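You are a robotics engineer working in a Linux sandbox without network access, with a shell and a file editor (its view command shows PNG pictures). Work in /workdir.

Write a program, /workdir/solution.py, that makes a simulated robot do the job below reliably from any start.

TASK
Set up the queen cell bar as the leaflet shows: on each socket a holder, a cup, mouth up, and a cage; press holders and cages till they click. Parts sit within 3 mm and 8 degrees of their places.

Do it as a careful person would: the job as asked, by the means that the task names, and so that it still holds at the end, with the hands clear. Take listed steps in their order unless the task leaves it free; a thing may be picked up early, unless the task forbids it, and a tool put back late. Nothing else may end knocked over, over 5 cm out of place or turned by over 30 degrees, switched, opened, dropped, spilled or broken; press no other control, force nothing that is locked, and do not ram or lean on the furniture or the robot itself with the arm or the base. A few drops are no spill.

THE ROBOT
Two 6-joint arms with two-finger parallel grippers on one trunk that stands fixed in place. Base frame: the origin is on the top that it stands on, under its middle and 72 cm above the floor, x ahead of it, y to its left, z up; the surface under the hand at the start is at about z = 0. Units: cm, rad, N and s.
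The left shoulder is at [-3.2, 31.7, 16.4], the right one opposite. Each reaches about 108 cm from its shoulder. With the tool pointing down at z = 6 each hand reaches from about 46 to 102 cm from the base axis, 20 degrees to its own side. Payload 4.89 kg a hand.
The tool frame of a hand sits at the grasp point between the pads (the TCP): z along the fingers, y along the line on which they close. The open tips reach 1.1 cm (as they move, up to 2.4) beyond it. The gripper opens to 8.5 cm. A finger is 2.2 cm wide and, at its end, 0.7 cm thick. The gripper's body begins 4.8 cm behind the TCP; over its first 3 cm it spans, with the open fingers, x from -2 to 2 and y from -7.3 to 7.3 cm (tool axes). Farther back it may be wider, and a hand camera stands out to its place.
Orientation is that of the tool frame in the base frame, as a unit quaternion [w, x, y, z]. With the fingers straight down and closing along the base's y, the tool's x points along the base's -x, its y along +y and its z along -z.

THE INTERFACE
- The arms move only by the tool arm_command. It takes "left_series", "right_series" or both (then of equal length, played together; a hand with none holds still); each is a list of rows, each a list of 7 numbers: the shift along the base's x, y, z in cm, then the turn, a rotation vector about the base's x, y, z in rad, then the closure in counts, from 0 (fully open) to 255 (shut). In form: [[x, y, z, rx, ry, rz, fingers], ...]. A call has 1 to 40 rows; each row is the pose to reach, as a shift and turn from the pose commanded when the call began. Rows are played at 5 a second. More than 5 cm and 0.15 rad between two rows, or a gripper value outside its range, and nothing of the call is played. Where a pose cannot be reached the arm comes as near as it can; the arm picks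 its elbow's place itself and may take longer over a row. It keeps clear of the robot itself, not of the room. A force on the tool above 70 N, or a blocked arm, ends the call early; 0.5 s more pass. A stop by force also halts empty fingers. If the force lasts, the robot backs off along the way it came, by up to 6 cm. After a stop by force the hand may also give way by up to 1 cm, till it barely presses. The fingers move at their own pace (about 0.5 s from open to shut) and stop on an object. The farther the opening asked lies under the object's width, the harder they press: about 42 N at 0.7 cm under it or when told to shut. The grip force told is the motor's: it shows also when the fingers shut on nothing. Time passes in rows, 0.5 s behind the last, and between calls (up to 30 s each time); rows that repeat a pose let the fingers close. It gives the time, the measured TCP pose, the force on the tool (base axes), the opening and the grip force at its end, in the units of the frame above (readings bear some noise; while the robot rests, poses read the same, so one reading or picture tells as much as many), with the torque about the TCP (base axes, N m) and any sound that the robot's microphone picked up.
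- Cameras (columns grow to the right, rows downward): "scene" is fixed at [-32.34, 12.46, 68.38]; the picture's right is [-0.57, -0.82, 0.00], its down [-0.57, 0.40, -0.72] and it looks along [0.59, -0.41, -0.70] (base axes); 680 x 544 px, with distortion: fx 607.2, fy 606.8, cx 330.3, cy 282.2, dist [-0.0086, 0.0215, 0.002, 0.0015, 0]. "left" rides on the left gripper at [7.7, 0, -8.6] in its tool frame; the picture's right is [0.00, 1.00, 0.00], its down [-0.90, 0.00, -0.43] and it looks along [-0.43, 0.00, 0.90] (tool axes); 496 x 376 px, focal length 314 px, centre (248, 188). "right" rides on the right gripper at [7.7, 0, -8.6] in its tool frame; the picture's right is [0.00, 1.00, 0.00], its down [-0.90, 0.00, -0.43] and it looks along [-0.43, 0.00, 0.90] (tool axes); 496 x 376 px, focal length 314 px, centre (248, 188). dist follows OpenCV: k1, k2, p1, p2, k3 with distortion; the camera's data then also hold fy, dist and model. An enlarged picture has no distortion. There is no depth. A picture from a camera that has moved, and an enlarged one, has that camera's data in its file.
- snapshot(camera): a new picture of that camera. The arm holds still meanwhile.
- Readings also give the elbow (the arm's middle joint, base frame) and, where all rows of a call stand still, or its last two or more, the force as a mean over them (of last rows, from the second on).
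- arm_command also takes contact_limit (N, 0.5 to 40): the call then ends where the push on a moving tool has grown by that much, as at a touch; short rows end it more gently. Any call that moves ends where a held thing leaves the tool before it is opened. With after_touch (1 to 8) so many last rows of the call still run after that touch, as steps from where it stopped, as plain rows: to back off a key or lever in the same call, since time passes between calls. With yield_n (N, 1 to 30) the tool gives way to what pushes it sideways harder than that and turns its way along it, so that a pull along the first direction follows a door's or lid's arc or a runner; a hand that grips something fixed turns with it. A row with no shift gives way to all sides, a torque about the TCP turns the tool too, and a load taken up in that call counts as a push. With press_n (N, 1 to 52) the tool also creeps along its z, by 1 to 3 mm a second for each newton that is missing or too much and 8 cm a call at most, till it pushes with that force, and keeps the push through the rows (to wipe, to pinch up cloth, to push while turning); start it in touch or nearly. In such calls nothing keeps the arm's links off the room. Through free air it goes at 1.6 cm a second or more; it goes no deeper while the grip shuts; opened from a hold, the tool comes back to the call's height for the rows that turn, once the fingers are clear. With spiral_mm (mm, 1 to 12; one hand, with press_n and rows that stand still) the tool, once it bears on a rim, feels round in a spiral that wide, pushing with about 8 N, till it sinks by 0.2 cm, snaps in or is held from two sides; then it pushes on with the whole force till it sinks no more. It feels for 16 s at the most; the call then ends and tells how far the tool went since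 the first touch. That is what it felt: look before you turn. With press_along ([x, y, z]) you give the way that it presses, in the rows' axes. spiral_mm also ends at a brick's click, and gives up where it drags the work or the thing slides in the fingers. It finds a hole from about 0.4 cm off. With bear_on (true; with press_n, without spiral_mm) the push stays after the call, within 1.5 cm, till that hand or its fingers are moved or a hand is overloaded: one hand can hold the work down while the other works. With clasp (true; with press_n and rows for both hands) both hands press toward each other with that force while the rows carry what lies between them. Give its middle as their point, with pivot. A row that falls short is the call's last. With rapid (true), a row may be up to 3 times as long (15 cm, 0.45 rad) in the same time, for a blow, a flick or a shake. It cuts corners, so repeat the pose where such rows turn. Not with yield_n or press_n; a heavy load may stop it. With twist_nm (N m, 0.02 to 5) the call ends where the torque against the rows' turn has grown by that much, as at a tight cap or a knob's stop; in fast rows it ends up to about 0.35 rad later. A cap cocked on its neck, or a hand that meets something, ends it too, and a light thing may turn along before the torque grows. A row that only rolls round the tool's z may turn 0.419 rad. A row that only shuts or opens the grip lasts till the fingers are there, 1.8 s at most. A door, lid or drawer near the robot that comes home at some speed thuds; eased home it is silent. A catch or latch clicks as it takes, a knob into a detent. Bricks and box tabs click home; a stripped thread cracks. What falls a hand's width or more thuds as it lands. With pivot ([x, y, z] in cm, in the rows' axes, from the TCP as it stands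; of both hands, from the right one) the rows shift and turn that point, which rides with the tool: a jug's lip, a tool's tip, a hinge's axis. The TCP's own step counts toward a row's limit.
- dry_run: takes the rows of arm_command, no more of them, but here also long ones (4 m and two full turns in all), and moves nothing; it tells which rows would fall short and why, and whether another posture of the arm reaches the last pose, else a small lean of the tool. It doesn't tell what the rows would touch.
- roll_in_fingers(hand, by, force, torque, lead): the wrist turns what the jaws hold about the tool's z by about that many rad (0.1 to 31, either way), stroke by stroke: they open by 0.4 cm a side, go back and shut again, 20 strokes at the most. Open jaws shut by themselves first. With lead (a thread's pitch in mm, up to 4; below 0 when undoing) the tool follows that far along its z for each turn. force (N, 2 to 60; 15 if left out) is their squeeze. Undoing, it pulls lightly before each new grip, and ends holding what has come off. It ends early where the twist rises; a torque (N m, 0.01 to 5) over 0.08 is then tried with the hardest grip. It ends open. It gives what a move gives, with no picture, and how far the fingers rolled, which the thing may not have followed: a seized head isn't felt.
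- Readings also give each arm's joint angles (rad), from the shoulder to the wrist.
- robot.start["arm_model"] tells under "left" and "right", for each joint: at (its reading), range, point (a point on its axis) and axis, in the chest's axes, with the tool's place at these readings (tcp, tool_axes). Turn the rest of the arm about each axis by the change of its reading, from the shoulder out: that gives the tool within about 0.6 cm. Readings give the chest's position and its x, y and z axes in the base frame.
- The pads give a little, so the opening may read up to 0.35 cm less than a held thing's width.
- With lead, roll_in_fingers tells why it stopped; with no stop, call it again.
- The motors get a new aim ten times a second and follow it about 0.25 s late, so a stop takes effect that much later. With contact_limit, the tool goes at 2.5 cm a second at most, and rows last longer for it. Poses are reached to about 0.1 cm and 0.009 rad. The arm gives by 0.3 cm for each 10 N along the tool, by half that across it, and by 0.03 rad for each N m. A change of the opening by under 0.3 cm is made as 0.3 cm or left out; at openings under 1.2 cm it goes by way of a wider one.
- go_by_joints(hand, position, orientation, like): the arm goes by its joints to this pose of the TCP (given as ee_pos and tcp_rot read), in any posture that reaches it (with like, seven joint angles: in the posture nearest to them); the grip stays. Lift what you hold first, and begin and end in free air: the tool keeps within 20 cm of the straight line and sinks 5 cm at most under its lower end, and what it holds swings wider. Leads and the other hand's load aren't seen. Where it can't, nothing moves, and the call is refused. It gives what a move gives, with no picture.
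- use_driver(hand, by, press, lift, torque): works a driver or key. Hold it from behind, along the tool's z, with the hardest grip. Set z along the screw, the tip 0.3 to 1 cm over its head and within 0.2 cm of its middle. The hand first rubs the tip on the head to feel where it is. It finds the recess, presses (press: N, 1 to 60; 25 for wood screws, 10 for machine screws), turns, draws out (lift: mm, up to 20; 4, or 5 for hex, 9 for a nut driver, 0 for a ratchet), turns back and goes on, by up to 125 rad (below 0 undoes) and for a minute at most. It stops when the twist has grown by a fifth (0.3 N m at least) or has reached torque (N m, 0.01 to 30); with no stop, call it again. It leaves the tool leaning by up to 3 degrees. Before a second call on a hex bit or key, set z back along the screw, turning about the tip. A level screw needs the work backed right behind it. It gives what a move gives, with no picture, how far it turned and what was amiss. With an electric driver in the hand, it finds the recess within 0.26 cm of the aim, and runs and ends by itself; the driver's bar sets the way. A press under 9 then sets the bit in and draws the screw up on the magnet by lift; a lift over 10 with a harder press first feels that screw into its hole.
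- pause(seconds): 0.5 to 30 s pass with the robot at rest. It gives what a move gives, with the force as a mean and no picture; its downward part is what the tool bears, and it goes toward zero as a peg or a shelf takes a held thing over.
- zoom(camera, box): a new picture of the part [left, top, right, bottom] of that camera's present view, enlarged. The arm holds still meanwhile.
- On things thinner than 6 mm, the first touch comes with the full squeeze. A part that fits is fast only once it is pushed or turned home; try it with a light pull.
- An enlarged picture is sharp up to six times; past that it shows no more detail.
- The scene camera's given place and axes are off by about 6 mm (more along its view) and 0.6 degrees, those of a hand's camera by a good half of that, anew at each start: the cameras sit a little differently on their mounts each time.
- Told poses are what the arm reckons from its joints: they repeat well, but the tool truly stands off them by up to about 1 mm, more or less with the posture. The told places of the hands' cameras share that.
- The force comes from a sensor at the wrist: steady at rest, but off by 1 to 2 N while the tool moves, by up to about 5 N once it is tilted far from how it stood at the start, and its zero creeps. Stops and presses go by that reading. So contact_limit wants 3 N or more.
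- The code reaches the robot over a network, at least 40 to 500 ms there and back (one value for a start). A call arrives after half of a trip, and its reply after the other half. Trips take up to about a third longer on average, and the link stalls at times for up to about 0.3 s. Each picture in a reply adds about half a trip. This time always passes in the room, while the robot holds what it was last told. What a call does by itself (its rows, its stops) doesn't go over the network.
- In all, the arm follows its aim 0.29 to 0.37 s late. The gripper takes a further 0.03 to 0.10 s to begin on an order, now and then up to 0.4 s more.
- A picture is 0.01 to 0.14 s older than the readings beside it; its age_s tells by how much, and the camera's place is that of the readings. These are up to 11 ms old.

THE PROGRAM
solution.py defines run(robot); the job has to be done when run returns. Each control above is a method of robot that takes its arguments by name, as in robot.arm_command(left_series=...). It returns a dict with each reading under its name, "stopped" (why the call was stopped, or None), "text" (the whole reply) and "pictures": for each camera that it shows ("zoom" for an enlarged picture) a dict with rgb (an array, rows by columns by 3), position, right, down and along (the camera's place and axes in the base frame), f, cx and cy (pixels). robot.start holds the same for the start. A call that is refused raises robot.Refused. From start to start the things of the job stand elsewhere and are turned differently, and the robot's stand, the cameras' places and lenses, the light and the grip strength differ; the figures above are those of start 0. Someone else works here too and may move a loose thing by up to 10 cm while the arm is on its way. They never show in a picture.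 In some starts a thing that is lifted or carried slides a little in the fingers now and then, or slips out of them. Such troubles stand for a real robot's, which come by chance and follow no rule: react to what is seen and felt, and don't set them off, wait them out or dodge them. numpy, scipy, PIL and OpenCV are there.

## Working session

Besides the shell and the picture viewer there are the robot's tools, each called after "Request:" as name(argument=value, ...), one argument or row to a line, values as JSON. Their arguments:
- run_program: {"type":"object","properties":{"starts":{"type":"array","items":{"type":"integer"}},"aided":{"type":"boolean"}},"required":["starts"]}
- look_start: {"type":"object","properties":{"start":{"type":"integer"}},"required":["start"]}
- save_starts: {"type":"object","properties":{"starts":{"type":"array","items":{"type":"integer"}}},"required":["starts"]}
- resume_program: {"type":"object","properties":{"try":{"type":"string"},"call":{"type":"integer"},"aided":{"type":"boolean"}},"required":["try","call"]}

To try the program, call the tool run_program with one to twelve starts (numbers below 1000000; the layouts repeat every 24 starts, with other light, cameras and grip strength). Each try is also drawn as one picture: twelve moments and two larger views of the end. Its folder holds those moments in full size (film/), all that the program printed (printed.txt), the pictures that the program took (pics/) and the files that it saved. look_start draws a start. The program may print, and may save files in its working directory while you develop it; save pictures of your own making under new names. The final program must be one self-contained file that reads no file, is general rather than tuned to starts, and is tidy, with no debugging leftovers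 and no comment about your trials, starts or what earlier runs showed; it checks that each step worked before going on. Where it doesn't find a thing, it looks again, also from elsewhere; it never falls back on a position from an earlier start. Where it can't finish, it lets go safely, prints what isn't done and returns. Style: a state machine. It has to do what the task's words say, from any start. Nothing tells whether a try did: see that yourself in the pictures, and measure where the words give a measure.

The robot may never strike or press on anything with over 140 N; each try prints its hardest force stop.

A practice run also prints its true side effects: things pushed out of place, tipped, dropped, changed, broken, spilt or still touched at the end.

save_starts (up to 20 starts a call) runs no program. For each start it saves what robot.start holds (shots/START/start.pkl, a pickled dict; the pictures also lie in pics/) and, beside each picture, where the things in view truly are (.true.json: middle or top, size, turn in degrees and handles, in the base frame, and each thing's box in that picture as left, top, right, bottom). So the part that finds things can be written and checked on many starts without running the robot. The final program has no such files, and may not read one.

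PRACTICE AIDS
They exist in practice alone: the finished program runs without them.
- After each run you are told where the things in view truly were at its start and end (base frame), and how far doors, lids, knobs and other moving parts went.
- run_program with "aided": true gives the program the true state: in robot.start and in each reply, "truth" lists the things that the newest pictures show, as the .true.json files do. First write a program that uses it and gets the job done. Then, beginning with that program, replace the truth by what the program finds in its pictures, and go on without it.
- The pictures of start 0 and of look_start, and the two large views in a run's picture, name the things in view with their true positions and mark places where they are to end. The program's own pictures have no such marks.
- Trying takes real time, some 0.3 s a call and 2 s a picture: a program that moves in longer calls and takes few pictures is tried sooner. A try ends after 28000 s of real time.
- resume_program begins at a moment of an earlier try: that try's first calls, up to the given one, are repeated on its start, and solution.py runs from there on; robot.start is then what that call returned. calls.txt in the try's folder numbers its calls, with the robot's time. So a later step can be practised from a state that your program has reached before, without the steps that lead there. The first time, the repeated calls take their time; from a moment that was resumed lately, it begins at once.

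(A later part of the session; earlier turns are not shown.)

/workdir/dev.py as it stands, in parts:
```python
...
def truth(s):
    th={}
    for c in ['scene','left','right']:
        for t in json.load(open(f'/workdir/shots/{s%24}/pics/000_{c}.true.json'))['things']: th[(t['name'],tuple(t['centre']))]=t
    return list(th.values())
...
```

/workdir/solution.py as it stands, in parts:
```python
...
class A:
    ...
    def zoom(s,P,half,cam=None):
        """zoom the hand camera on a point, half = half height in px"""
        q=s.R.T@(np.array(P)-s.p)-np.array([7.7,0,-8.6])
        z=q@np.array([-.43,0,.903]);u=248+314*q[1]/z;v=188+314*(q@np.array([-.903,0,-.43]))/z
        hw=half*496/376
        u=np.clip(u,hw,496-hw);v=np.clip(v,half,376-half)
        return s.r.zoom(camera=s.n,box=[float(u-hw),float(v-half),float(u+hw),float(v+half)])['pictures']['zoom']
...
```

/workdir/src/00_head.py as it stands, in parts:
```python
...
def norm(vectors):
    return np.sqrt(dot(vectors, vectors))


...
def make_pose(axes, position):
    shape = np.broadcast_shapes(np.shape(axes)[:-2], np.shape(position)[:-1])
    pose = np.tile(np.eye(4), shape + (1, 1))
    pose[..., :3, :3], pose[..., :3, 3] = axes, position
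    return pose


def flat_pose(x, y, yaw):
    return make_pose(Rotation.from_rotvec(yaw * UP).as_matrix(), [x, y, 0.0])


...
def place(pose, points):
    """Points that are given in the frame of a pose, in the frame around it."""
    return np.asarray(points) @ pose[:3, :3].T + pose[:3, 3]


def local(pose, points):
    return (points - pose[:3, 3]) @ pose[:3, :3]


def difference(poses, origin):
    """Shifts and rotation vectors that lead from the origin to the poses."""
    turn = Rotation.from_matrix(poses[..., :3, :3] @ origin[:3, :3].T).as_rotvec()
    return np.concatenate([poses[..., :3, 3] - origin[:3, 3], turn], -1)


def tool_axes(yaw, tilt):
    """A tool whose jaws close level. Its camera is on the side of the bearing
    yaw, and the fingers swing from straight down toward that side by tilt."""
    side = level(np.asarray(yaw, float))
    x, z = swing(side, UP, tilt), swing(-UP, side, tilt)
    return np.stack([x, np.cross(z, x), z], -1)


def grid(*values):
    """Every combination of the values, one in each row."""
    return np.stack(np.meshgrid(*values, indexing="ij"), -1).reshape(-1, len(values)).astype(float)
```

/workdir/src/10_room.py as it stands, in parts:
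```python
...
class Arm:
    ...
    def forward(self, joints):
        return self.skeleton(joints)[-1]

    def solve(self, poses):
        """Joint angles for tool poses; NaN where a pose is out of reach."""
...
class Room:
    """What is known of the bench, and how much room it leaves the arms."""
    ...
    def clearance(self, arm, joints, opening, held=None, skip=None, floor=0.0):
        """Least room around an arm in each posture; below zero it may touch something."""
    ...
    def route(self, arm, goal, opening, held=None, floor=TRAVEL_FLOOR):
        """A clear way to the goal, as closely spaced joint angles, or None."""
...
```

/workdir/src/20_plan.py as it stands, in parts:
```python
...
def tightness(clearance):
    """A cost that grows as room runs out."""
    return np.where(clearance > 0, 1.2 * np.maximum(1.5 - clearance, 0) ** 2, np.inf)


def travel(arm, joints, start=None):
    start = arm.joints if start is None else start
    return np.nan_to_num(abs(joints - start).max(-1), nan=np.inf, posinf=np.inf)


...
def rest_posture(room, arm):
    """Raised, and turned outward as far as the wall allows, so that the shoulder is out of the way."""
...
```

View /workdir/v/a.png

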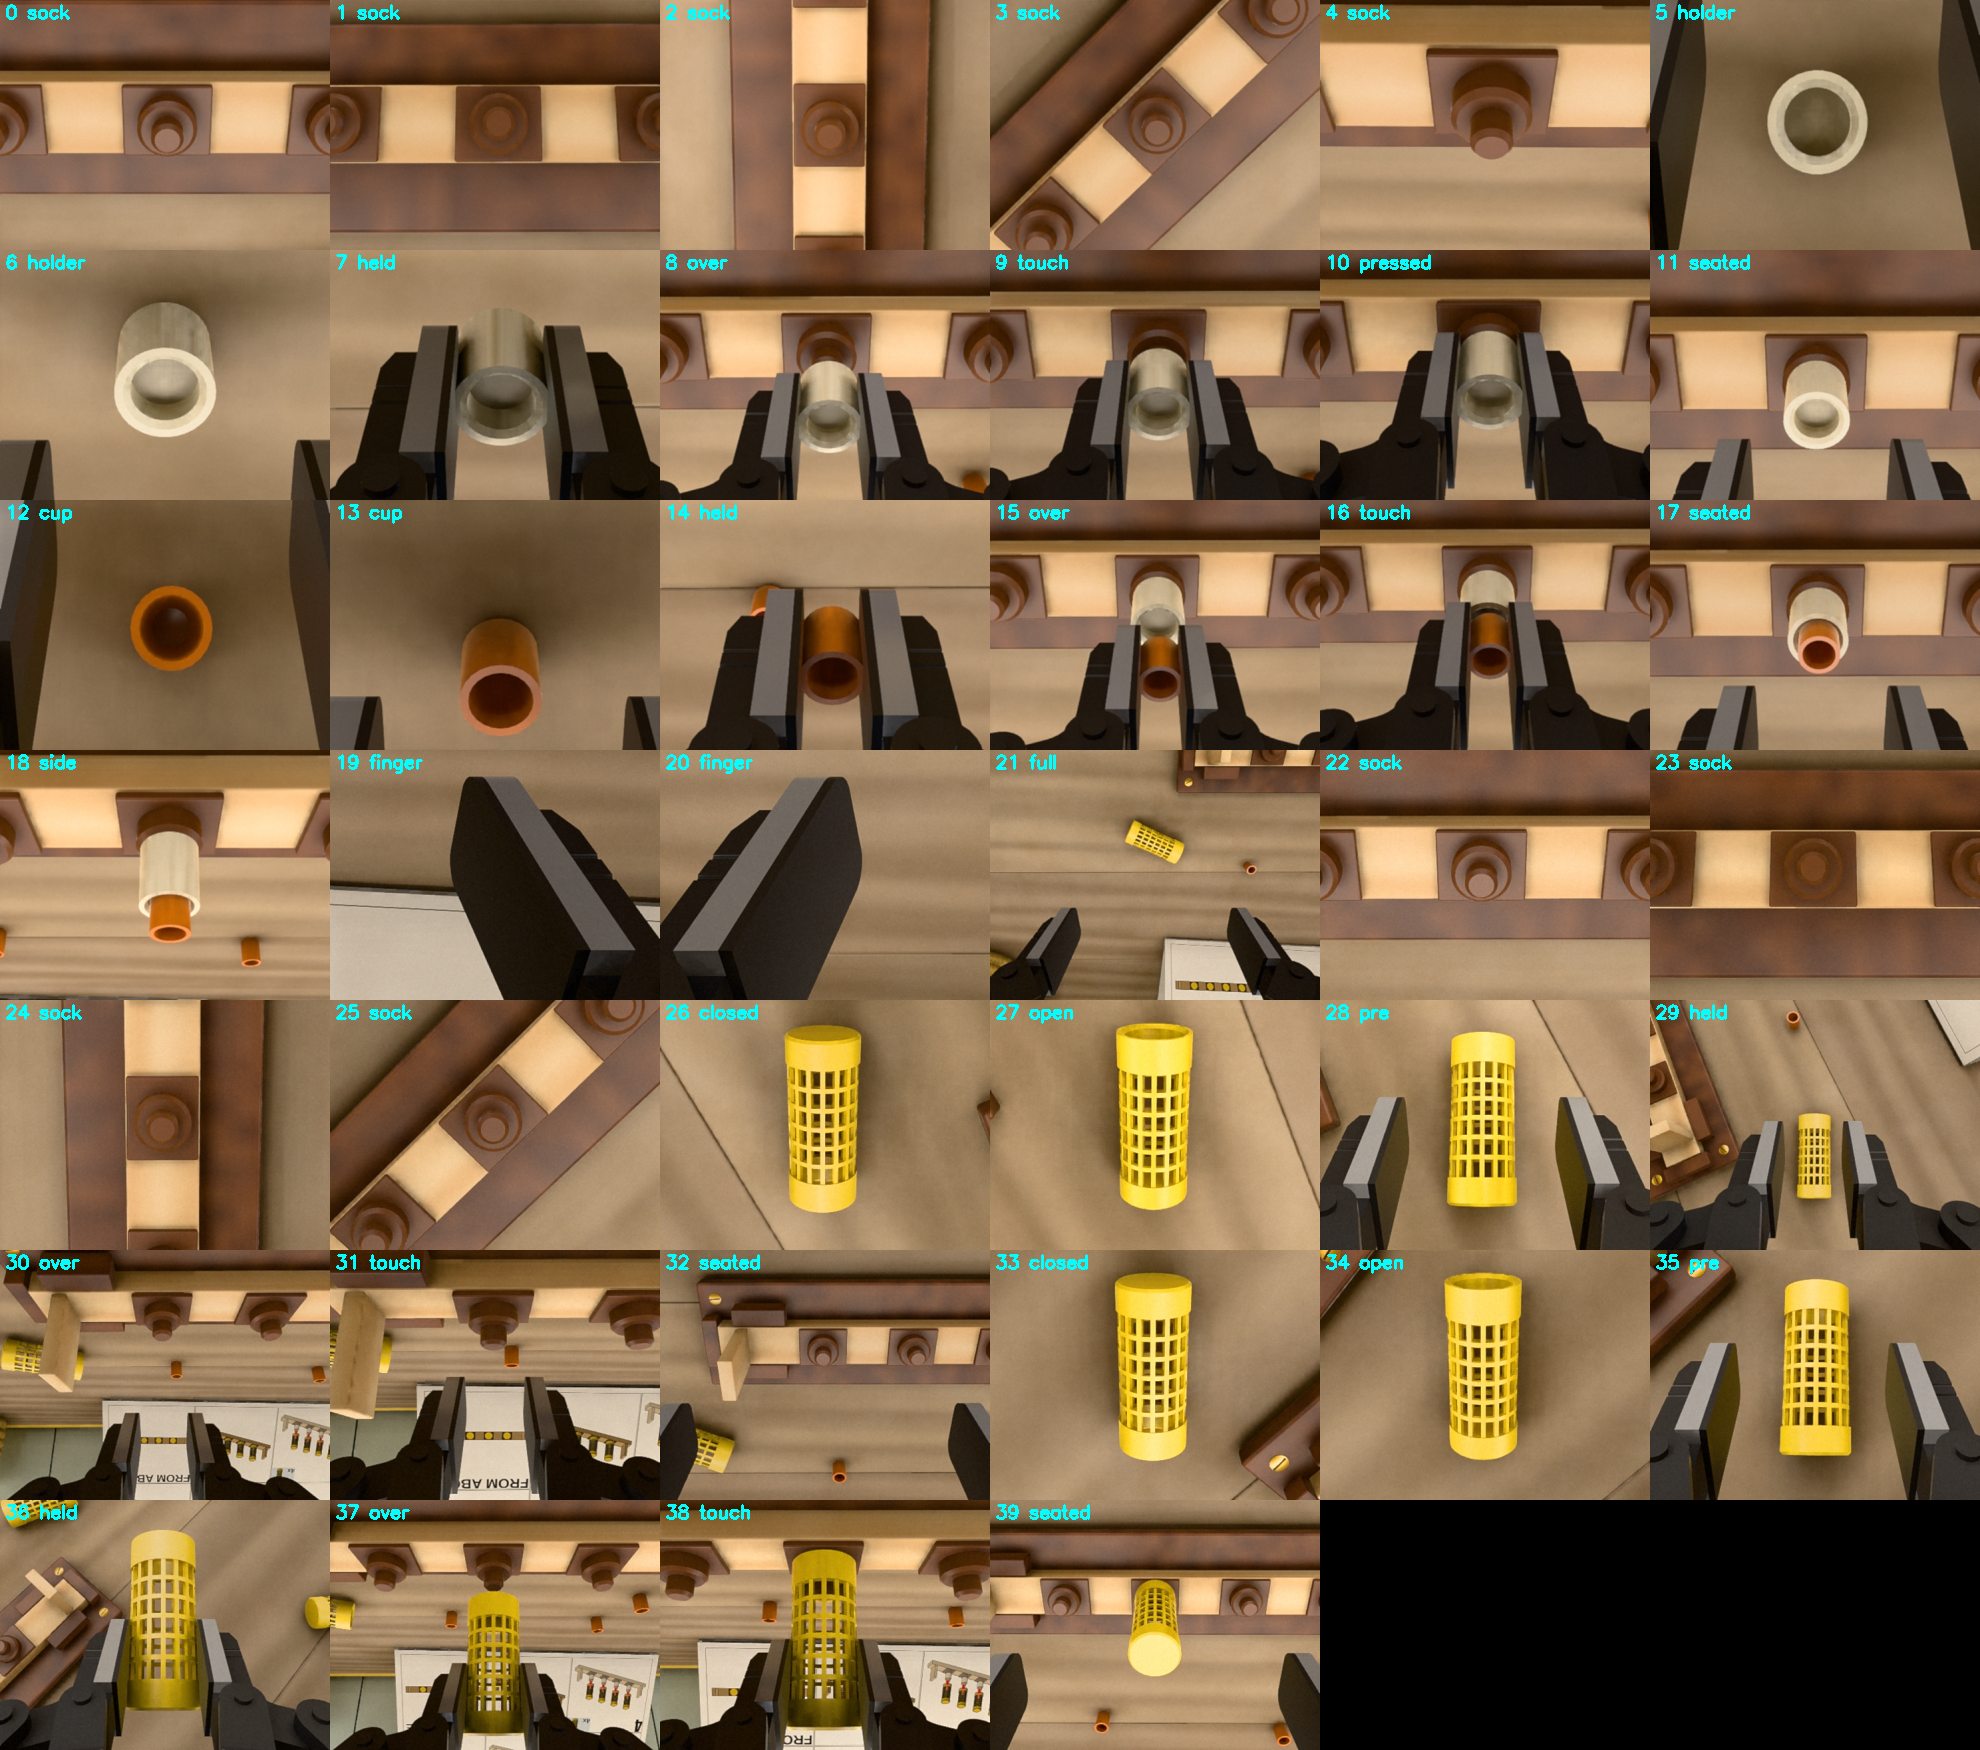

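```bash
cd /workdir && cat > src/30_vision.py <<'E'


# ---------------------------------------------------------------------- seeing

class Picture:
    """A hand camera's picture; pose is the camera's (x right, y down, z along)."""

    def __init__(self, data, pose):
        self.rgb = data["rgb"].astype(np.float32)
        self.focal, self.centre = data["f"], np.array([data["cx"], data["cy"]]) - 0.5
        self.size = np.array(self.rgb.shape[1::-1])
        self.pose = pose

    @property
    def eye(self):
        return self.pose[:3, 3]

    def pixels(self, points):
        seen = local(self.pose, points)
        return self.centre + self.focal * seen[..., :2] / np.maximum(seen[..., 2:], 0.1)
E
cat > src/40_hand.py <<'E'


# ------------------------------------------------------------------- the hands

ROW_SHIFT, ROW_TURN, CALL_ROWS, CALL_TURN = 4.5, 0.135, 38, 2.7
COUNTS_PER_CM = 29.94


class Interrupted(Exception):
    """A move through free air has ended early or has fallen short."""


def camera_pose(data):
    axes = np.column_stack([data["right"], data["down"], data["along"]])
    return make_pose(Rotation.from_matrix(axes).as_matrix(), data["position"])


class Hand:
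    """One arm with its gripper, force sensor and camera."""

    def __init__(self, robot, name):
        self.robot, self.name, self.arm = robot, name, Arm(name, robot.start)
        self.opening = FULL_OPENING  # what the fingers were last told
        self.held = None             # the part between them, in the tool frame
        self.clicked = False
        self.read(robot.start)
        self.lens = robot.start["pictures"][name]
        self.told_mount = np.linalg.inv(self.pose) @ camera_pose(self.lens)
        self.mount = self.told_mount

    def read(self, reply):
        turn = Rotation.from_quat(np.roll(reply[self.name + "_tcp_rot"], -1))
        self.pose = make_pose(turn.as_matrix(), reply[self.name + "_ee_pos"])
        self.force = np.array(reply[self.name + "_ft_force"])
        self.width = reply[self.name + "_width"]
        self.clicked |= "snap" in str(reply.get("heard"))
        joints = self.arm.solve(self.pose)
        told = np.delete(reply[self.name + "_joint angles"], 2)
        self.arm.joints = joints if abs(joints - told).max() < 0.2 else told

    def play(self, moves, **options):
        """Plays shifts and turns from the commanded pose; tells why they stopped, if they did."""
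        counts = int(np.clip(round((FULL_OPENING - self.opening) * COUNTS_PER_CM), 0, 255))
        rows = [[*map(float, move), counts] for move in moves]
        reply = self.robot.arm_command(**{self.name + "_series": rows}, **options)
        self.read(reply)
        return reply["stopped"]

    def follow(self, way):
        """Goes through free air along joint angles, easing in and out."""
        poses = self.arm.forward(way)
        turns = Rotation.from_matrix(poses[1:, :3, :3] @ poses[:-1, :3, :3].swapaxes(1, 2))
        efforts = np.maximum(norm(np.diff(poses[:, :3, 3], axis=0)) / ROW_SHIFT,
                             turns.magnitude() / ROW_TURN)
        count = int(efforts.sum()) + 3
        pace = np.minimum(3, np.minimum(np.arange(1, count + 2), np.arange(count, -1, -1)))
        marks = np.cumsum(pace) / pace.sum() * efforts.sum()
        poses = self.arm.forward(np.column_stack(
            [np.interp(marks, np.r_[0, np.cumsum(efforts)], joint) for joint in way.T]))
        origin = self.pose
        while len(poses):
            moves = difference(poses[:CALL_ROWS], origin)
            moves = moves[np.maximum.accumulate(norm(moves[:, 3:])) < CALL_TURN]
            stopped = self.play(moves)
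            origin, poses = poses[len(moves) - 1], poses[len(moves):]
            if stopped or norm(origin[:3, 3] - self.pose[:3, 3]) > 1.5:
                raise Interrupted(stopped or "the arm fell short")

    def shoot(self, points=None):
        """A new picture, enlarged around the points if any are given."""
        if points is None:
            data = self.robot.snapshot(camera=self.name)["pictures"][self.name]
        else:
            whole = Picture(self.lens, self.pose @ self.mount)
            pixels = whole.pixels(np.reshape(points, (-1, 3)))
            half = whole.size * np.clip((np.ptp(pixels, axis=0) / whole.size).max(), 1 / 6, 0.98) / 2
            middle = np.clip((pixels.min(0) + pixels.max(0)) / 2, half, whole.size - half)
            box = [float(value) for value in (*(middle - half), *(middle + half))]
            data = self.robot.zoom(camera=self.name, box=box)["pictures"]["zoom"]
        self.pose = camera_pose(data) @ np.linalg.inv(self.told_mount)
        return Picture(data, self.pose @ self.mount)
E
cat > ex/e5.py <<'E'

import pickle,time
np.set_printoptions(precision=2,suppress=True,linewidth=170)
def view_poses(mount,target,dist,yaws,tilts):
    yaw,tilt=grid(yaws,tilts).T;axes=tool_axes(yaw,tilt)
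    return make_pose(axes,target-axes@place(mount,[0,-0.1*dist,dist])),tilt
def run(robot):
    H=[Hand(robot,'left'),Hand(robot,'right')];room=Room([h.arm for h in H]);log=[];truth={}
    out=open('out.txt','w')
    def shot(h,tag):
        r=robot.snapshot(camera=h.name);d=r['pictures'][h.name]
        for t in r.get('truth',[]): truth[(t['name'],tuple(t['centre']))]=t
        log.append((tag,h.name,d,[a.joints.copy() for a in room.arms]))
    for t in robot.start['truth']: truth[(t['name'],tuple(t['centre']))]=t
    def go(h,q):
        w=room.route(h.arm,q,FULL_OPENING)
        if w is None: print('no route',h.name,q,file=out);return False
        try: h.follow(w)
        except Interrupted as e: print('INT',h.name,e,file=out)
        print(h.name,'err',difference(h.pose,h.arm.forward(q))*[1,1,1,57,57,57],h.arm.joints-q,h.force,file=out);return True
    for h in H:
        go(h,rest_posture(room,h.arm))
    for h in H: shot(h,'rest')
    for h in H:
        for sg in(-1,1):
            p=h.shoot(place(h.pose,grid([-1.1,1.1],[sg*3.9,sg*5.3],[-3,1.6])))
            log.append(('pad',h.name,dict(rgb=p.rgb.astype(np.uint8),f=p.focal,cx=p.centre[0]+.5,cy=p.centre[1]+.5),h.told_mount))
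    for t in truth.values():
        if t['name']=='queen cell bar': room.bar=flat_pose(*t['centre'][:2],np.radians(t['yaw']))
        if 'leaflet' in t['name']: room.leaflet=flat_pose(*t['centre'][:2],np.radians(t['yaw']))@flat_pose(0,-9.65,0)
    if room.bar is not None:
        room.bulky=[(place(room.bar,[50,37,0]),10,17)]
        for h,o,sg in((H[0],H[1],-1),(H[1],H[0],1)):
            go(o,rest_posture(room,o.arm))
            for tg in([sg*20,14,0],[sg*20,-14,0]):
                P,tilt=view_poses(h.mount,place(room.bar,tg),48,np.radians(np.arange(0,360,20)),np.radians([0,12,25,35]))
                q=h.arm.solve(P);c=tightness(room.clearance(h.arm,q,FULL_OPENING)-1)+travel(h.arm,q)+2*abs(tilt-.4)
                if np.isfinite(c.min()) and go(h,q[c.argmin()]): shot(h,'station')
        go(H[1],rest_posture(room,H[1].arm))
    pickle.dump((log,list(truth.values())),open('log.pkl','wb'));out.close()
    print('\n'*3000)
E
cat src/*.py ex/e5.py > solution.py
```

```text
(no output)
```

Request:
run_program(
  starts=[0,1],
  aided=true,
)

```text
start 0: the program ran to its end; ended at 34 s after 19 calls; force stops 0; side effects: none; picture: runs/008_start0/film.png
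truly, at the start (base frame, cm): cell cup middle [15.1, -23.5, 0.8], turned 42.0 degrees; cell cup middle [37.2, -16.5, 0.8], turned 161.0 degrees; cell cup middle [24.2, -31.5, 0.8], turned -85.0 degrees; cell cup middle [28.4, -3.5, 0.8], turned -58.0 degrees; cup holder middle [32.4, -4.6, 1.0], turned -80.0 degrees; cell cage middle [55.2, -27.2, 1.4], turned 161.0 degrees; cup holder middle [30.6, 0.5, 1.0], turned -1.0 degrees; cell cage middle [52.3, -36.2, 1.4], turned 4.0 degrees; cup holder middle [17.6, -29.8, 1.0], turned 103.0 degrees; cell cage middle [47.4, -21.7, 1.4], turned 160.0 degrees; cup holder middle [-4.7, -6.0, 1.0], turned -26.0 degrees; cell cage middle [46.0, -47.2, 1.4], turned -110.0 degrees; cell bar leaflet middle [52.3, -1.2, 13.3], turned -45.0 degrees; queen cell bar middle [27.2, -22.3, 4.2], turned -45.0 degrees
truly, at the end (base frame, cm): cell cup middle [15.1, -23.5, 0.8], turned 42.0 degrees; cell cup middle [37.2, -16.5, 0.8], turned 161.0 degrees; cell cup middle [24.2, -31.5, 0.8], turned -85.0 degrees; cell cup middle [28.4, -3.5, 0.8], turned -58.0 degrees; cup holder middle [32.4, -4.6, 1.0], turned -80.0 degrees; cell cage middle [55.2, -27.2, 1.4], turned 161.0 degrees; cup holder middle [30.6, 0.5, 1.0], turned -1.0 degrees; cup holder middle [17.6, -29.8, 1.0], turned 103.0 degrees; cell cage middle [47.4, -21.7, 1.4], turned 160.0 degrees; cup holder middle [-4.7, -6.0, 1.0], turned -26.0 degrees; cell cage middle [46.0, -47.2, 1.4], turned -110.0 degrees

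start 1: the program ran to its end; ended at 39 s after 19 calls; force stops 0; side effects: none; picture: runs/008_start1/film.png
truly, at the start (base frame, cm): cell cup middle [31.5, 24.7, 0.8], turned 156.0 degrees; cell cup middle [48.5, 10.5, 0.8], turned 177.0 degrees; cell cup middle [36.5, -6.6, 0.8], turned 45.0 degrees; cell cup middle [36.6, 1.1, 0.8], turned -71.0 degrees; cup holder middle [15.0, 15.7, 1.0], turned -162.0 degrees; cell cage middle [17.1, -49.6, 1.4], turned -92.0 degrees; cup holder middle [41.6, -17.7, 1.0], turned -60.0 degrees; cell cage middle [34.1, -43.7, 1.4], turned 157.0 degrees; cup holder middle [20.4, 20.0, 1.0], turned -14.0 degrees; cell cage middle [18.1, -30.6, 1.4], turned -20.0 degrees; cup holder middle [46.8, -3.6, 1.0], turned -174.0 degrees; cell cage middle [16.5, -5.0, 1.4], turned 113.0 degrees; cell bar leaflet middle [64.2, -17.5, 13.3], turned -93.0 degrees; small straw skep middle [65.5, -60.0, 8.2], turned -90.0 degrees; queen cell bar middle [28.5, -10.0, 4.2], turned -90.0 degrees
truly, at the end (base frame, cm): cell cup middle [31.5, 24.7, 0.8], turned 156.0 degrees; cell cup middle [48.5, 10.5, 0.8], turned 177.0 degrees; cell cup middle [36.5, -6.6, 0.8], turned 45.0 degrees; cell cup middle [36.6, 1.1, 0.8], turned -71.0 degrees; cup holder middle [15.0, 15.7, 1.0], turned -162.0 degrees; cell cage middle [17.1, -49.6, 1.4], turned -92.0 degrees; cup holder middle [41.6, -17.7, 1.0], turned -60.0 degrees; cell cage middle [34.1, -43.7, 1.4], turned 157.0 degrees; cup holder middle [20.4, 20.0, 1.0], turned -14.0 degrees; cell cage middle [18.1, -30.6, 1.4], turned -20.0 degrees; cup holder middle [46.8, -3.6, 1.0], turned -174.0 degrees; cell cage middle [16.5, -5.0, 1.4], turned 113.0 degrees
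```

```bash
cd /workdir; cat runs/008*/out.txt
```

```text
left err [ 0.02  0.01  0.01 -0.17  0.19  0.01] [-0. -0. -0. -0. -0. -0.] [ 0.5  0.  -0.4]
right err [-0.03  0.01  0.01 -0.03 -0.11  0.19] [-0. -0.  0.  0. -0. -0.] [ 0.1  0.1 -0.2]
right err [ 0.01 -0.04  0.02 -0.08 -0.14 -0.18] [-0.  0. -0. -0. -0.  0.] [ 0.5 -0.8  0.2]
left err [ 0.02 -0.05 -0.04  0.32  0.03  0.12] [ 0.    0.   -0.   -0.    0.    0.01] [ 0.9 -0.2  0.4]
left err [ 0.01 -0.03 -0.02 -0.14 -0.29 -0.09] [ 0.   -0.    0.    0.01  0.    0.  ] [ 1.  -0.1  0.2]
left err [0.02 0.08 0.03 0.05 0.22 0.02] [-0.    0.   -0.   -0.01 -0.   -0.  ] [ 0.2 -0.6 -0.2]
right err [ 0.03  0.01  0.01 -0.06  0.01  0.11] [ 0.  0. -0. -0.  0. -0.] [ 0.8 -1.9  0.9]
right err [ 0.03  0.05 -0.    0.12 -0.11 -0.06] [-0. -0.  0. -0. -0.  0.] [ 0.4 -0.7  0. ]
right err [-0.04  0.03 -0.03 -0.17  0.19 -0.07] [-0.   -0.    0.01  0.01 -0.   -0.  ] [ 0.4 -0.4  0.2]
left err [-0.05  0.01 -0.01 -0.09  0.13  0.19] [-0. -0. -0. -0. -0.  0.] [ 0.  -0.2  0. ]
right err [ 0.01  0.02  0.01  0.1  -0.13 -0.1 ] [-0. -0.  0.  0. -0.  0.] [0.  0.1 0.2]
right err [-0.01  0.07 -0.08  0.28 -0.16  0.18] [ 0.  0.  0. -0.  0. -0.] [ 0.7 -0.3  0.8]
left err [ 0.05  0.08 -0.    0.05 -0.13 -0.19] [-0. -0.  0.  0.  0. -0.] [-1.4  1.2 -0.7]
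left err [-0.04 -0.06  0.01  0.02 -0.04  0.11] [ 0. -0.  0.  0. -0.  0.] [-1.1  0.3 -1.3]
left err [ 0.04  0.    0.03 -0.09 -0.33 -0.18] [-0.    0.   -0.01 -0.01 -0.   -0.  ] [0.2 0.1 0. ]
right err [-0.04 -0.06  0.04 -0.06  0.31 -0.08] [ 0.  0. -0. -0.  0.  0.] [ 0.3 -0.1  0.5]
right err [ 0.01  0.05  0.07  0.02 -0.07  0.22] [ 0.  0. -0. -0. -0. -0.] [ 0.9 -0.3  0.3]
right err [-0.02 -0.04 -0.04 -0.05 -0.25 -0.18] [-0.  0. -0. -0. -0.  0.] [0.3 0.5 0.3]
```

Request:
run_program(
  starts=[2,3,4,5,6,7,8,9,10,11,12],
  aided=true,
)

```text
start 2: the program ran to its end; ended at 41 s after 21 calls; force stops 0; side effects: none; picture: runs/009_start2/film.png
truly, at the start (base frame, cm): cell cup middle [18.9, 12.5, 0.8], turned -123.0 degrees; cell cup middle [19.6, 22.8, 0.8], turned -176.0 degrees; cell cup middle [49.1, 2.5, 0.8], turned -173.0 degrees; cell cup middle [29.4, 22.6, 0.8], turned 141.0 degrees; cup holder middle [22.2, 32.3, 1.0], turned 53.0 degrees; cell cage middle [12.7, -2.5, 1.4], turned 64.0 degrees; cup holder middle [36.2, 24.9, 1.0], turned -81.0 degrees; cell cage middle [20.4, -19.4, 1.4], turned -27.0 degrees; cup holder middle [36.8, -5.7, 1.0], turned 56.0 degrees; cell cage middle [43.8, -9.4, 1.4], turned 44.0 degrees; cup holder middle [13.3, 6.2, 1.0], turned -57.0 degrees; cell cage middle [36.0, -15.1, 1.4], turned -33.0 degrees; cell bar leaflet middle [64.5, 1.9, 13.3], turned -95.0 degrees; queen cell bar middle [28.5, 0.0, 4.2], turned -90.0 degrees
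truly, at the end (base frame, cm): cell cup middle [18.9, 12.5, 0.8], turned -123.0 degrees; cell cup middle [19.6, 22.8, 0.8], turned -176.0 degrees; cell cup middle [49.1, 2.5, 0.8], turned -173.0 degrees; cell cup middle [29.4, 22.6, 0.8], turned 141.0 degrees; cup holder middle [22.2, 32.3, 1.0], turned 53.0 degrees; cell cage middle [12.7, -2.5, 1.4], turned 64.0 degrees; cup holder middle [36.2, 24.9, 1.0], turned -81.0 degrees; cell cage middle [20.4, -19.4, 1.4], turned -27.0 degrees; cup holder middle [36.8, -5.7, 1.0], turned 56.0 degrees; cell cage middle [43.8, -9.4, 1.4], turned 44.0 degrees; cup holder middle [13.3, 6.2, 1.0], turned -57.0 degrees; cell cage middle [36.0, -15.1, 1.4], turned -33.0 degrees

start 3: the program ran to its end; ended at 34 s after 19 calls; force stops 0; side effects: none; picture: runs/009_start3/film.png
truly, at the start (base frame, cm): cell cup middle [13.2, 8.2, 0.8], turned 9.0 degrees; cell cup middle [32.9, -17.4, 0.8], turned -12.0 degrees; cell cup middle [25.1, -2.6, 0.8], turned 146.0 degrees; cell cup middle [15.2, -25.1, 0.8], turned 148.0 degrees; cup holder middle [0.0, -26.2, 1.0], turned 88.0 degrees; cell cage middle [49.9, -47.4, 1.4], turned -12.0 degrees; cup holder middle [0.3, -19.9, 1.0], turned 148.0 degrees; cell cage middle [37.3, -42.0, 1.4], turned 0.0 degrees; cup holder middle [6.5, -25.7, 1.0], turned 90.0 degrees; cell cage middle [56.7, -40.3, 1.4], turned 16.0 degrees; cup holder middle [22.8, -6.5, 1.0], turned -30.0 degrees; cell cage middle [20.9, -34.8, 1.4], turned 77.0 degrees; cell bar leaflet middle [40.6, 3.0, 13.3], turned -37.0 degrees; queen cell bar middle [27.2, -22.3, 4.2], turned -45.0 degrees
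truly, at the end (base frame, cm): cell cup middle [13.2, 8.2, 0.8], turned 9.0 degrees; cell cup middle [32.9, -17.4, 0.8], turned -12.0 degrees; cell cup middle [25.1, -2.6, 0.8], turned 146.0 degrees; cell cup middle [15.2, -25.1, 0.8], turned 148.0 degrees; cup holder middle [0.0, -26.2, 1.0], turned 88.0 degrees; cell cage middle [49.9, -47.4, 1.4], turned -12.0 degrees; cup holder middle [0.3, -19.9, 1.0], turned 148.0 degrees; cell cage middle [37.3, -42.0, 1.4], turned 0.0 degrees; cup holder middle [6.5, -25.7, 1.0], turned 90.0 degrees; cell cage middle [56.7, -40.3, 1.4], turned 16.0 degrees; cup holder middle [22.8, -6.5, 1.0], turned -30.0 degrees; cell cage middle [20.9, -34.8, 1.4], turned 77.0 degrees

start 4: the program ran to its end; ended at 35 s after 19 calls; force stops 0; side effects: none; picture: runs/009_start4/film.png
truly, at the start (base frame, cm): cell cup middle [42.0, -9.7, 0.8], turned 179.0 degrees; cell cup middle [33.0, -1.8, 0.8], turned -154.0 degrees; cell cup middle [26.6, -11.6, 0.8], turned 8.0 degrees; cup holder middle [36.6, -18.9, 1.0], turned -9.0 degrees; cell cage middle [45.7, -39.9, 1.4], turned 21.0 degrees; cup holder middle [17.2, -4.2, 1.0], turned 169.0 degrees; cell cage middle [37.1, -51.0, 1.4], turned 151.0 degrees; cup holder middle [11.3, -25.9, 1.0], turned -62.0 degrees; cell cage middle [41.5, -21.6, 1.4], turned -127.0 degrees; cell cage middle [18.9, -31.3, 1.4], turned -149.0 degrees; cell bar leaflet middle [52.4, -0.9, 13.3], turned -42.0 degrees; queen cell bar middle [27.2, -22.3, 4.2], turned -45.0 degrees
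truly, at the end (base frame, cm): cell cup middle [42.0, -9.7, 0.8], turned 179.0 degrees; cell cup middle [33.0, -1.8, 0.8], turned -154.0 degrees; cell cup middle [26.2, 6.0, 0.8], turned -32.0 degrees; cell cup middle [26.6, -11.6, 0.8], turned 8.0 degrees; cup holder middle [36.6, -18.9, 1.0], turned -9.0 degrees; cell cage middle [45.7, -39.9, 1.4], turned 21.0 degrees; cup holder middle [17.2, -4.2, 1.0], turned 169.0 degrees; cell cage middle [37.1, -51.0, 1.4], turned 151.0 degrees; cup holder middle [11.3, -25.9, 1.0], turned -62.0 degrees; cell cage middle [41.5, -21.6, 1.4], turned -127.0 degrees; cup holder middle [-9.8, -11.4, 1.0], turned -54.0 degrees; cell cage middle [18.9, -31.3, 1.4], turned -149.0 degrees

start 5: the program ran to its end; ended at 47 s after 21 calls; force stops 0; side effects: none; picture: runs/009_start5/film.png
truly, at the start (base frame, cm): cell cup middle [39.5, 45.0, 0.8], turned 159.0 degrees; cell cup middle [46.2, 11.1, 0.8], turned 86.0 degrees; cell cup middle [43.1, 17.7, 0.8], turned 113.0 degrees; cell cup middle [11.6, 16.1, 0.8], turned 26.0 degrees; cup holder middle [33.3, 33.2, 1.0], turned 41.0 degrees; cell cage middle [11.6, 2.3, 1.4], turned 79.0 degrees; cup holder middle [20.1, 12.5, 1.0], turned 97.0 degrees; cell cage middle [32.8, -23.6, 1.4], turned 3.0 degrees; cup holder middle [28.2, 35.0, 1.0], turned 120.0 degrees; cell cage middle [36.7, -9.8, 1.4], turned -19.0 degrees; cup holder middle [8.8, 31.3, 1.0], turned -125.0 degrees; cell cage middle [22.0, -19.4, 1.4], turned -15.0 degrees; queen cell bar middle [28.5, 5.0, 4.2], turned -90.0 degrees; cell bar leaflet middle [62.1, 13.2, 13.3], turned -79.0 degrees
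truly, at the end (base frame, cm): cell cup middle [39.5, 45.0, 0.8], turned 159.0 degrees; cell cup middle [46.2, 11.1, 0.8], turned 86.0 degrees; cell cup middle [43.1, 17.7, 0.8], turned 113.0 degrees; cell cup middle [11.6, 16.1, 0.8], turned 26.0 degrees; cup holder middle [33.3, 33.2, 1.0], turned 41.0 degrees; cell cage middle [11.6, 2.3, 1.4], turned 79.0 degrees; cup holder middle [20.1, 12.5, 1.0], turned 97.0 degrees; cell cage middle [32.8, -23.6, 1.4], turned 3.0 degrees; cup holder middle [28.2, 35.0, 1.0], turned 120.0 degrees; cell cage middle [36.7, -9.8, 1.4], turned -19.0 degrees; cup holder middle [8.8, 31.3, 1.0], turned -125.0 degrees; cell cage middle [22.0, -19.4, 1.4], turned -15.0 degrees

start 6: the program ran to its end; ended at 46 s after 21 calls; force stops 0; side effects: none; picture: runs/009_start6/film.png
truly, at the start (base frame, cm): cell cup middle [41.6, -2.6, 0.8], turned -78.0 degrees; cell cup middle [4.4, 10.0, 0.8], turned -72.0 degrees; cell cup middle [37.8, 15.5, 0.8], turned 104.0 degrees; cell cup middle [43.1, 13.4, 0.8], turned -15.0 degrees; cup holder middle [24.7, 33.0, 1.0], turned 97.0 degrees; cell cage middle [38.1, -15.0, 1.4], turned -115.0 degrees; cup holder middle [33.8, 30.1, 1.0], turned 33.0 degrees; cell cage middle [18.8, -11.6, 1.4], turned 132.0 degrees; cup holder middle [20.6, 16.2, 1.0], turned 139.0 degrees; cell cage middle [5.3, -12.1, 1.4], turned 148.0 degrees; cup holder middle [19.7, 10.7, 1.0], turned -146.0 degrees; cell cage middle [9.8, -25.7, 1.4], turned 46.0 degrees; cell bar leaflet middle [65.2, 7.0, 13.3], turned -94.0 degrees; queen cell bar middle [28.5, 5.0, 4.2], turned -90.0 degrees; small straw skep middle [65.5, -45.0, 8.2], turned -90.0 degrees
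truly, at the end (base frame, cm): cell cup middle [41.6, -2.6, 0.8], turned -78.0 degrees; cell cup middle [4.4, 10.0, 0.8], turned -72.0 degrees; cell cup middle [37.8, 15.5, 0.8], turned 104.0 degrees; cell cup middle [43.1, 13.4, 0.8], turned -15.0 degrees; cup holder middle [24.7, 33.0, 1.0], turned 97.0 degrees; cell cage middle [38.1, -15.0, 1.4], turned -115.0 degrees; cup holder middle [33.8, 30.1, 1.0], turned 33.0 degrees; cell cage middle [18.8, -11.6, 1.4], turned 132.0 degrees; cup holder middle [20.6, 16.2, 1.0], turned 139.0 degrees; cell cage middle [5.3, -12.1, 1.4], turned 148.0 degrees; cup holder middle [19.7, 10.7, 1.0], turned -146.0 degrees; cell cage middle [9.8, -25.7, 1.4], turned 46.0 degrees

start 7: the program ran to its end; ended at 42 s after 21 calls; force stops 0; side effects: none; picture: runs/009_start7/film.png
truly, at the start (base frame, cm): cell cup middle [38.1, 7.5, 0.8], turned 178.0 degrees; cell cup middle [25.5, 35.9, 0.8], turned 158.0 degrees; cell cup middle [35.0, 29.3, 0.8], turned 16.0 degrees; cell cup middle [37.7, -9.2, 0.8], turned 93.0 degrees; cup holder middle [10.2, -1.8, 1.0], turned 30.0 degrees; cell cage middle [38.9, -16.1, 1.4], turned -39.0 degrees; cup holder middle [18.3, 15.0, 1.0], turned 94.0 degrees; cell cage middle [12.7, -9.5, 1.4], turned 28.0 degrees; cup holder middle [3.7, 14.8, 1.0], turned -44.0 degrees; cell cage middle [17.4, 7.1, 1.4], turned -60.0 degrees; cup holder middle [42.1, 20.1, 1.0], turned -59.0 degrees; cell cage middle [21.6, -22.3, 1.4], turned 40.0 degrees; cell bar leaflet middle [60.7, -3.9, 13.3], turned -100.0 degrees; queen cell bar middle [28.5, 0.0, 4.2], turned -90.0 degrees
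truly, at the end (base frame, cm): cell cup middle [38.1, 7.5, 0.8], turned 178.0 degrees; cell cup middle [25.5, 35.9, 0.8], turned 158.0 degrees; cell cup middle [35.0, 29.3, 0.8], turned 16.0 degrees; cell cup middle [37.7, -9.2, 0.8], turned 93.0 degrees; cup holder middle [10.2, -1.8, 1.0], turned 30.0 degrees; cell cage middle [38.9, -16.1, 1.4], turned -39.0 degrees; cup holder middle [18.3, 15.0, 1.0], turned 94.0 degrees; cell cage middle [12.7, -9.5, 1.4], turned 28.0 degrees; cup holder middle [3.7, 14.8, 1.0], turned -44.0 degrees; cell cage middle [17.4, 7.1, 1.4], turned -60.0 degrees; cup holder middle [42.1, 20.1, 1.0], turned -59.0 degrees; cell cage middle [21.6, -22.3, 1.4], turned 40.0 degrees

start 8: the program ran to its end; ended at 38 s after 19 calls; force stops 0; side effects: none; picture: runs/009_start8/film.png
truly, at the start (base frame, cm): cell cup middle [4.6, -6.6, 0.8], turned -143.0 degrees; cell cup middle [-2.4, -12.5, 0.8], turned 152.0 degrees; cell cup middle [30.4, -9.6, 0.8], turned -103.0 degrees; cell cup middle [7.4, -9.7, 0.8], turned -27.0 degrees; cup holder middle [37.3, -11.3, 1.0], turned -119.0 degrees; cell cage middle [24.4, -35.2, 1.4], turned 7.0 degrees; cup holder middle [17.9, 5.1, 1.0], turned -62.0 degrees; cup holder middle [1.3, -26.0, 1.0], turned 158.0 degrees; cell cage middle [11.4, -20.1, 1.4], turned -14.0 degrees; cup holder middle [34.6, -14.5, 1.0], turned 154.0 degrees; cell cage middle [60.3, -28.9, 1.4], turned -38.0 degrees; cell bar leaflet middle [50.3, 2.8, 13.3], turned -55.0 degrees; queen cell bar middle [27.2, -22.3, 4.2], turned -45.0 degrees
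truly, at the end (base frame, cm): cell cup middle [4.6, -6.6, 0.8], turned -143.0 degrees; cell cup middle [-2.4, -12.5, 0.8], turned 152.0 degrees; cell cup middle [30.4, -9.6, 0.8], turned -103.0 degrees; cell cup middle [7.4, -9.7, 0.8], turned -27.0 degrees; cup holder middle [37.3, -11.3, 1.0], turned -119.0 degrees; cell cage middle [24.4, -35.2, 1.4], turned 7.0 degrees; cup holder middle [17.9, 5.1, 1.0], turned -62.0 degrees; cell cage middle [17.1, -50.4, 1.4], turned -127.0 degrees; cup holder middle [1.3, -26.0, 1.0], turned 158.0 degrees; cell cage middle [11.4, -20.1, 1.4], turned -14.0 degrees; cup holder middle [34.6, -14.5, 1.0], turned 154.0 degrees; cell cage middle [60.3, -28.9, 1.4], turned -38.0 degrees

start 9: the program ran to its end; ended at 36 s after 19 calls; force stops 0; side effects: none; picture: runs/009_start9/film.png
truly, at the start (base frame, cm): cell cup middle [9.0, -22.7, 0.8], turned -168.0 degrees; cell cup middle [23.8, -4.3, 0.8], turned 86.0 degrees; cell cup middle [7.7, -29.9, 0.8], turned -117.0 degrees; cell cup middle [7.0, -11.7, 0.8], turned 120.0 degrees; cup holder middle [15.4, -0.7, 1.0], turned -18.0 degrees; cell cage middle [38.4, -49.9, 1.4], turned -177.0 degrees; cup holder middle [38.8, -22.1, 1.0], turned 71.0 degrees; cell cage middle [18.7, -32.1, 1.4], turned 158.0 degrees; cup holder middle [10.5, -5.6, 1.0], turned 13.0 degrees; cell cage middle [38.2, -15.3, 1.4], turned 49.0 degrees; cup holder middle [11.7, 8.5, 1.0], turned -89.0 degrees; cell cage middle [28.8, -11.1, 1.4], turned 118.0 degrees; cell bar leaflet middle [55.3, -4.1, 13.3], turned -33.0 degrees; queen cell bar middle [27.2, -22.3, 4.2], turned -45.0 degrees
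truly, at the end (base frame, cm): cell cup middle [9.0, -22.7, 0.8], turned -168.0 degrees; cell cup middle [23.8, -4.3, 0.8], turned 86.0 degrees; cell cup middle [7.7, -29.9, 0.8], turned -117.0 degrees; cell cup middle [7.0, -11.7, 0.8], turned 120.0 degrees; cup holder middle [15.4, -0.7, 1.0], turned -18.0 degrees; cell cage middle [38.4, -49.9, 1.4], turned -177.0 degrees; cup holder middle [38.8, -22.1, 1.0], turned 71.0 degrees; cell cage middle [18.7, -32.1, 1.4], turned 158.0 degrees; cup holder middle [10.5, -5.6, 1.0], turned 13.0 degrees; cell cage middle [38.2, -15.3, 1.4], turned 49.0 degrees; cup holder middle [11.7, 8.5, 1.0], turned -89.0 degrees; cell cage middle [28.8, -11.1, 1.4], turned 118.0 degrees

start 10: the program ran to its end; ended at 9 s after 8 calls; force stops 0; side effects: none; picture: runs/009_start10/film.png
truly, at the start (base frame, cm): cell cup middle [32.4, 15.7, 0.8], turned -60.0 degrees; cell cup middle [10.1, 3.4, 0.8], turned -25.0 degrees; cell cup middle [17.6, -1.6, 0.8], turned -145.0 degrees; cell cup middle [15.4, 22.2, 0.8], turned 19.0 degrees; cup holder middle [3.1, 19.0, 1.0], turned 115.0 degrees; cell cage middle [29.7, -17.8, 1.4], turned -75.0 degrees; cup holder middle [25.2, 23.9, 1.0], turned 65.0 degrees; cell cage middle [39.1, -13.4, 1.4], turned 60.0 degrees; cell cage middle [22.8, -34.1, 1.4], turned -164.0 degrees; cup holder middle [30.2, 27.9, 1.0], turned 141.0 degrees; cell cage middle [33.1, -30.4, 1.4], turned -43.0 degrees; cell bar leaflet middle [61.1, -12.3, 13.3], turned -92.0 degrees
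truly, at the end (base frame, cm): cell cup middle [32.4, 15.7, 0.8], turned -60.0 degrees; cell cup middle [10.1, 3.4, 0.8], turned -25.0 degrees; cell cup middle [17.6, -1.6, 0.8], turned -145.0 degrees; cell cup middle [15.4, 22.2, 0.8], turned 19.0 degrees; cup holder middle [3.1, 19.0, 1.0], turned 115.0 degrees; cell cage middle [29.7, -17.8, 1.4], turned -75.0 degrees; cup holder middle [25.2, 23.9, 1.0], turned 65.0 degrees; cell cage middle [39.1, -13.4, 1.4], turned 60.0 degrees; cup holder middle [15.3, 33.5, 1.0], turned 81.0 degrees; cell cage middle [22.8, -34.1, 1.4], turned -164.0 degrees; cup holder middle [30.2, 27.9, 1.0], turned 141.0 degrees; cell cage middle [33.1, -30.4, 1.4], turned -43.0 degrees

start 11: the program ran to its end; ended at 34 s after 19 calls; force stops 0; side effects: none; picture: runs/009_start11/film.png
truly, at the start (base frame, cm): cell cup middle [7.1, -4.2, 0.8], turned 177.0 degrees; cell cup middle [18.7, -26.7, 0.8], turned 104.0 degrees; cell cup middle [40.7, -19.9, 0.8], turned 30.0 degrees; cell cup middle [29.9, -12.5, 0.8], turned 92.0 degrees; cup holder middle [23.9, -4.3, 1.0], turned -141.0 degrees; cell cage middle [49.2, -40.4, 1.4], turned 50.0 degrees; cup holder middle [8.0, -15.3, 1.0], turned 73.0 degrees; cell cage middle [44.6, -22.2, 1.4], turned 50.0 degrees; cell cage middle [40.8, -61.3, 1.4], turned 173.0 degrees; cup holder middle [31.0, -5.5, 1.0], turned 103.0 degrees; cell cage middle [30.9, -56.4, 1.4], turned -160.0 degrees; cell bar leaflet middle [51.1, -2.2, 13.3], turned -45.0 degrees; queen cell bar middle [27.2, -22.3, 4.2], turned -45.0 degrees
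truly, at the end (base frame, cm): cell cup middle [7.1, -4.2, 0.8], turned 177.0 degrees; cell cup middle [18.7, -26.7, 0.8], turned 104.0 degrees; cell cup middle [40.7, -19.9, 0.8], turned 30.0 degrees; cell cup middle [29.9, -12.5, 0.8], turned 92.0 degrees; cup holder middle [23.9, -4.3, 1.0], turned -141.0 degrees; cell cage middle [49.2, -40.4, 1.4], turned 50.0 degrees; cup holder middle [8.0, -15.3, 1.0], turned 73.0 degrees; cell cage middle [44.6, -22.2, 1.4], turned 50.0 degrees; cup holder middle [22.0, -33.4, 1.0], turned -1.0 degrees; cell cage middle [40.8, -61.3, 1.4], turned 173.0 degrees; cup holder middle [31.0, -5.5, 1.0], turned 103.0 degrees; cell cage middle [30.9, -56.4, 1.4], turned -160.0 degrees

start 12: the program ran to its end; ended at 33 s after 19 calls; force stops 0; side effects: none; picture: runs/009_start12/film.png
truly, at the start (base frame, cm): cell cup middle [19.5, 1.4, 0.8], turned 147.0 degrees; cell cup middle [13.6, -25.7, 0.8], turned 91.0 degrees; cell cup middle [8.1, -15.4, 0.8], turned 64.0 degrees; cup holder middle [31.9, -11.8, 1.0], turned 177.0 degrees; cell cage middle [39.8, -56.7, 1.4], turned 3.0 degrees; cup holder middle [24.7, -31.2, 1.0], turned -67.0 degrees; cell cage middle [44.8, -24.1, 1.4], turned -48.0 degrees; cup holder middle [2.5, -19.2, 1.0], turned 67.0 degrees; cell cage middle [40.2, -25.9, 1.4], turned -65.0 degrees; cup holder middle [-7.6, -8.4, 1.0], turned -79.0 degrees; cell cage middle [29.6, -35.8, 1.4], turned -80.0 degrees; cell bar leaflet middle [46.2, 2.3, 13.3], turned -62.0 degrees; queen cell bar middle [27.2, -22.3, 4.2], turned -45.0 degrees
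truly, at the end (base frame, cm): cell cup middle [24.4, -38.8, 0.8], turned 123.0 degrees; cell cup middle [19.5, 1.4, 0.8], turned 147.0 degrees; cell cup middle [13.6, -25.7, 0.8], turned 91.0 degrees; cell cup middle [8.1, -15.4, 0.8], turned 64.0 degrees; cup holder middle [31.9, -11.8, 1.0], turned 177.0 degrees; cell cage middle [39.8, -56.7, 1.4], turned 3.0 degrees; cup holder middle [24.7, -31.2, 1.0], turned -67.0 degrees; cell cage middle [44.8, -24.1, 1.4], turned -48.0 degrees; cup holder middle [2.5, -19.2, 1.0], turned 67.0 degrees; cell cage middle [40.2, -25.9, 1.4], turned -65.0 degrees; cup holder middle [-7.6, -8.4, 1.0], turned -79.0 degrees; cell cage middle [29.6, -35.8, 1.4], turned -80.0 degrees
```

```bash
cd /workdir; grep -v err runs/009*/out.txt; cat > ex/show2.py <<'E'
import pickle,cv2,numpy as np,sys,glob
rows=[]
for s in sys.argv[1:]:
    log,tr=pickle.load(open(sorted(glob.glob(f'runs/0[01][089]_start{s}/log.pkl'))[-1],'rb'))
    ims=[cv2.resize(d['rgb'],(330,250),interpolation=cv2.INTER_AREA) for t,n,d,_ in log if t!='pad']
    while len(ims)<6: ims.append(ims[0]*0)
    rows.append(np.hstack(ims))
cv2.imwrite('v/a.png',np.vstack(rows)[:,:,::-1])
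E
python3 ex/show2.py 0 1 3 8 10 12
```

```text
(no output)
```

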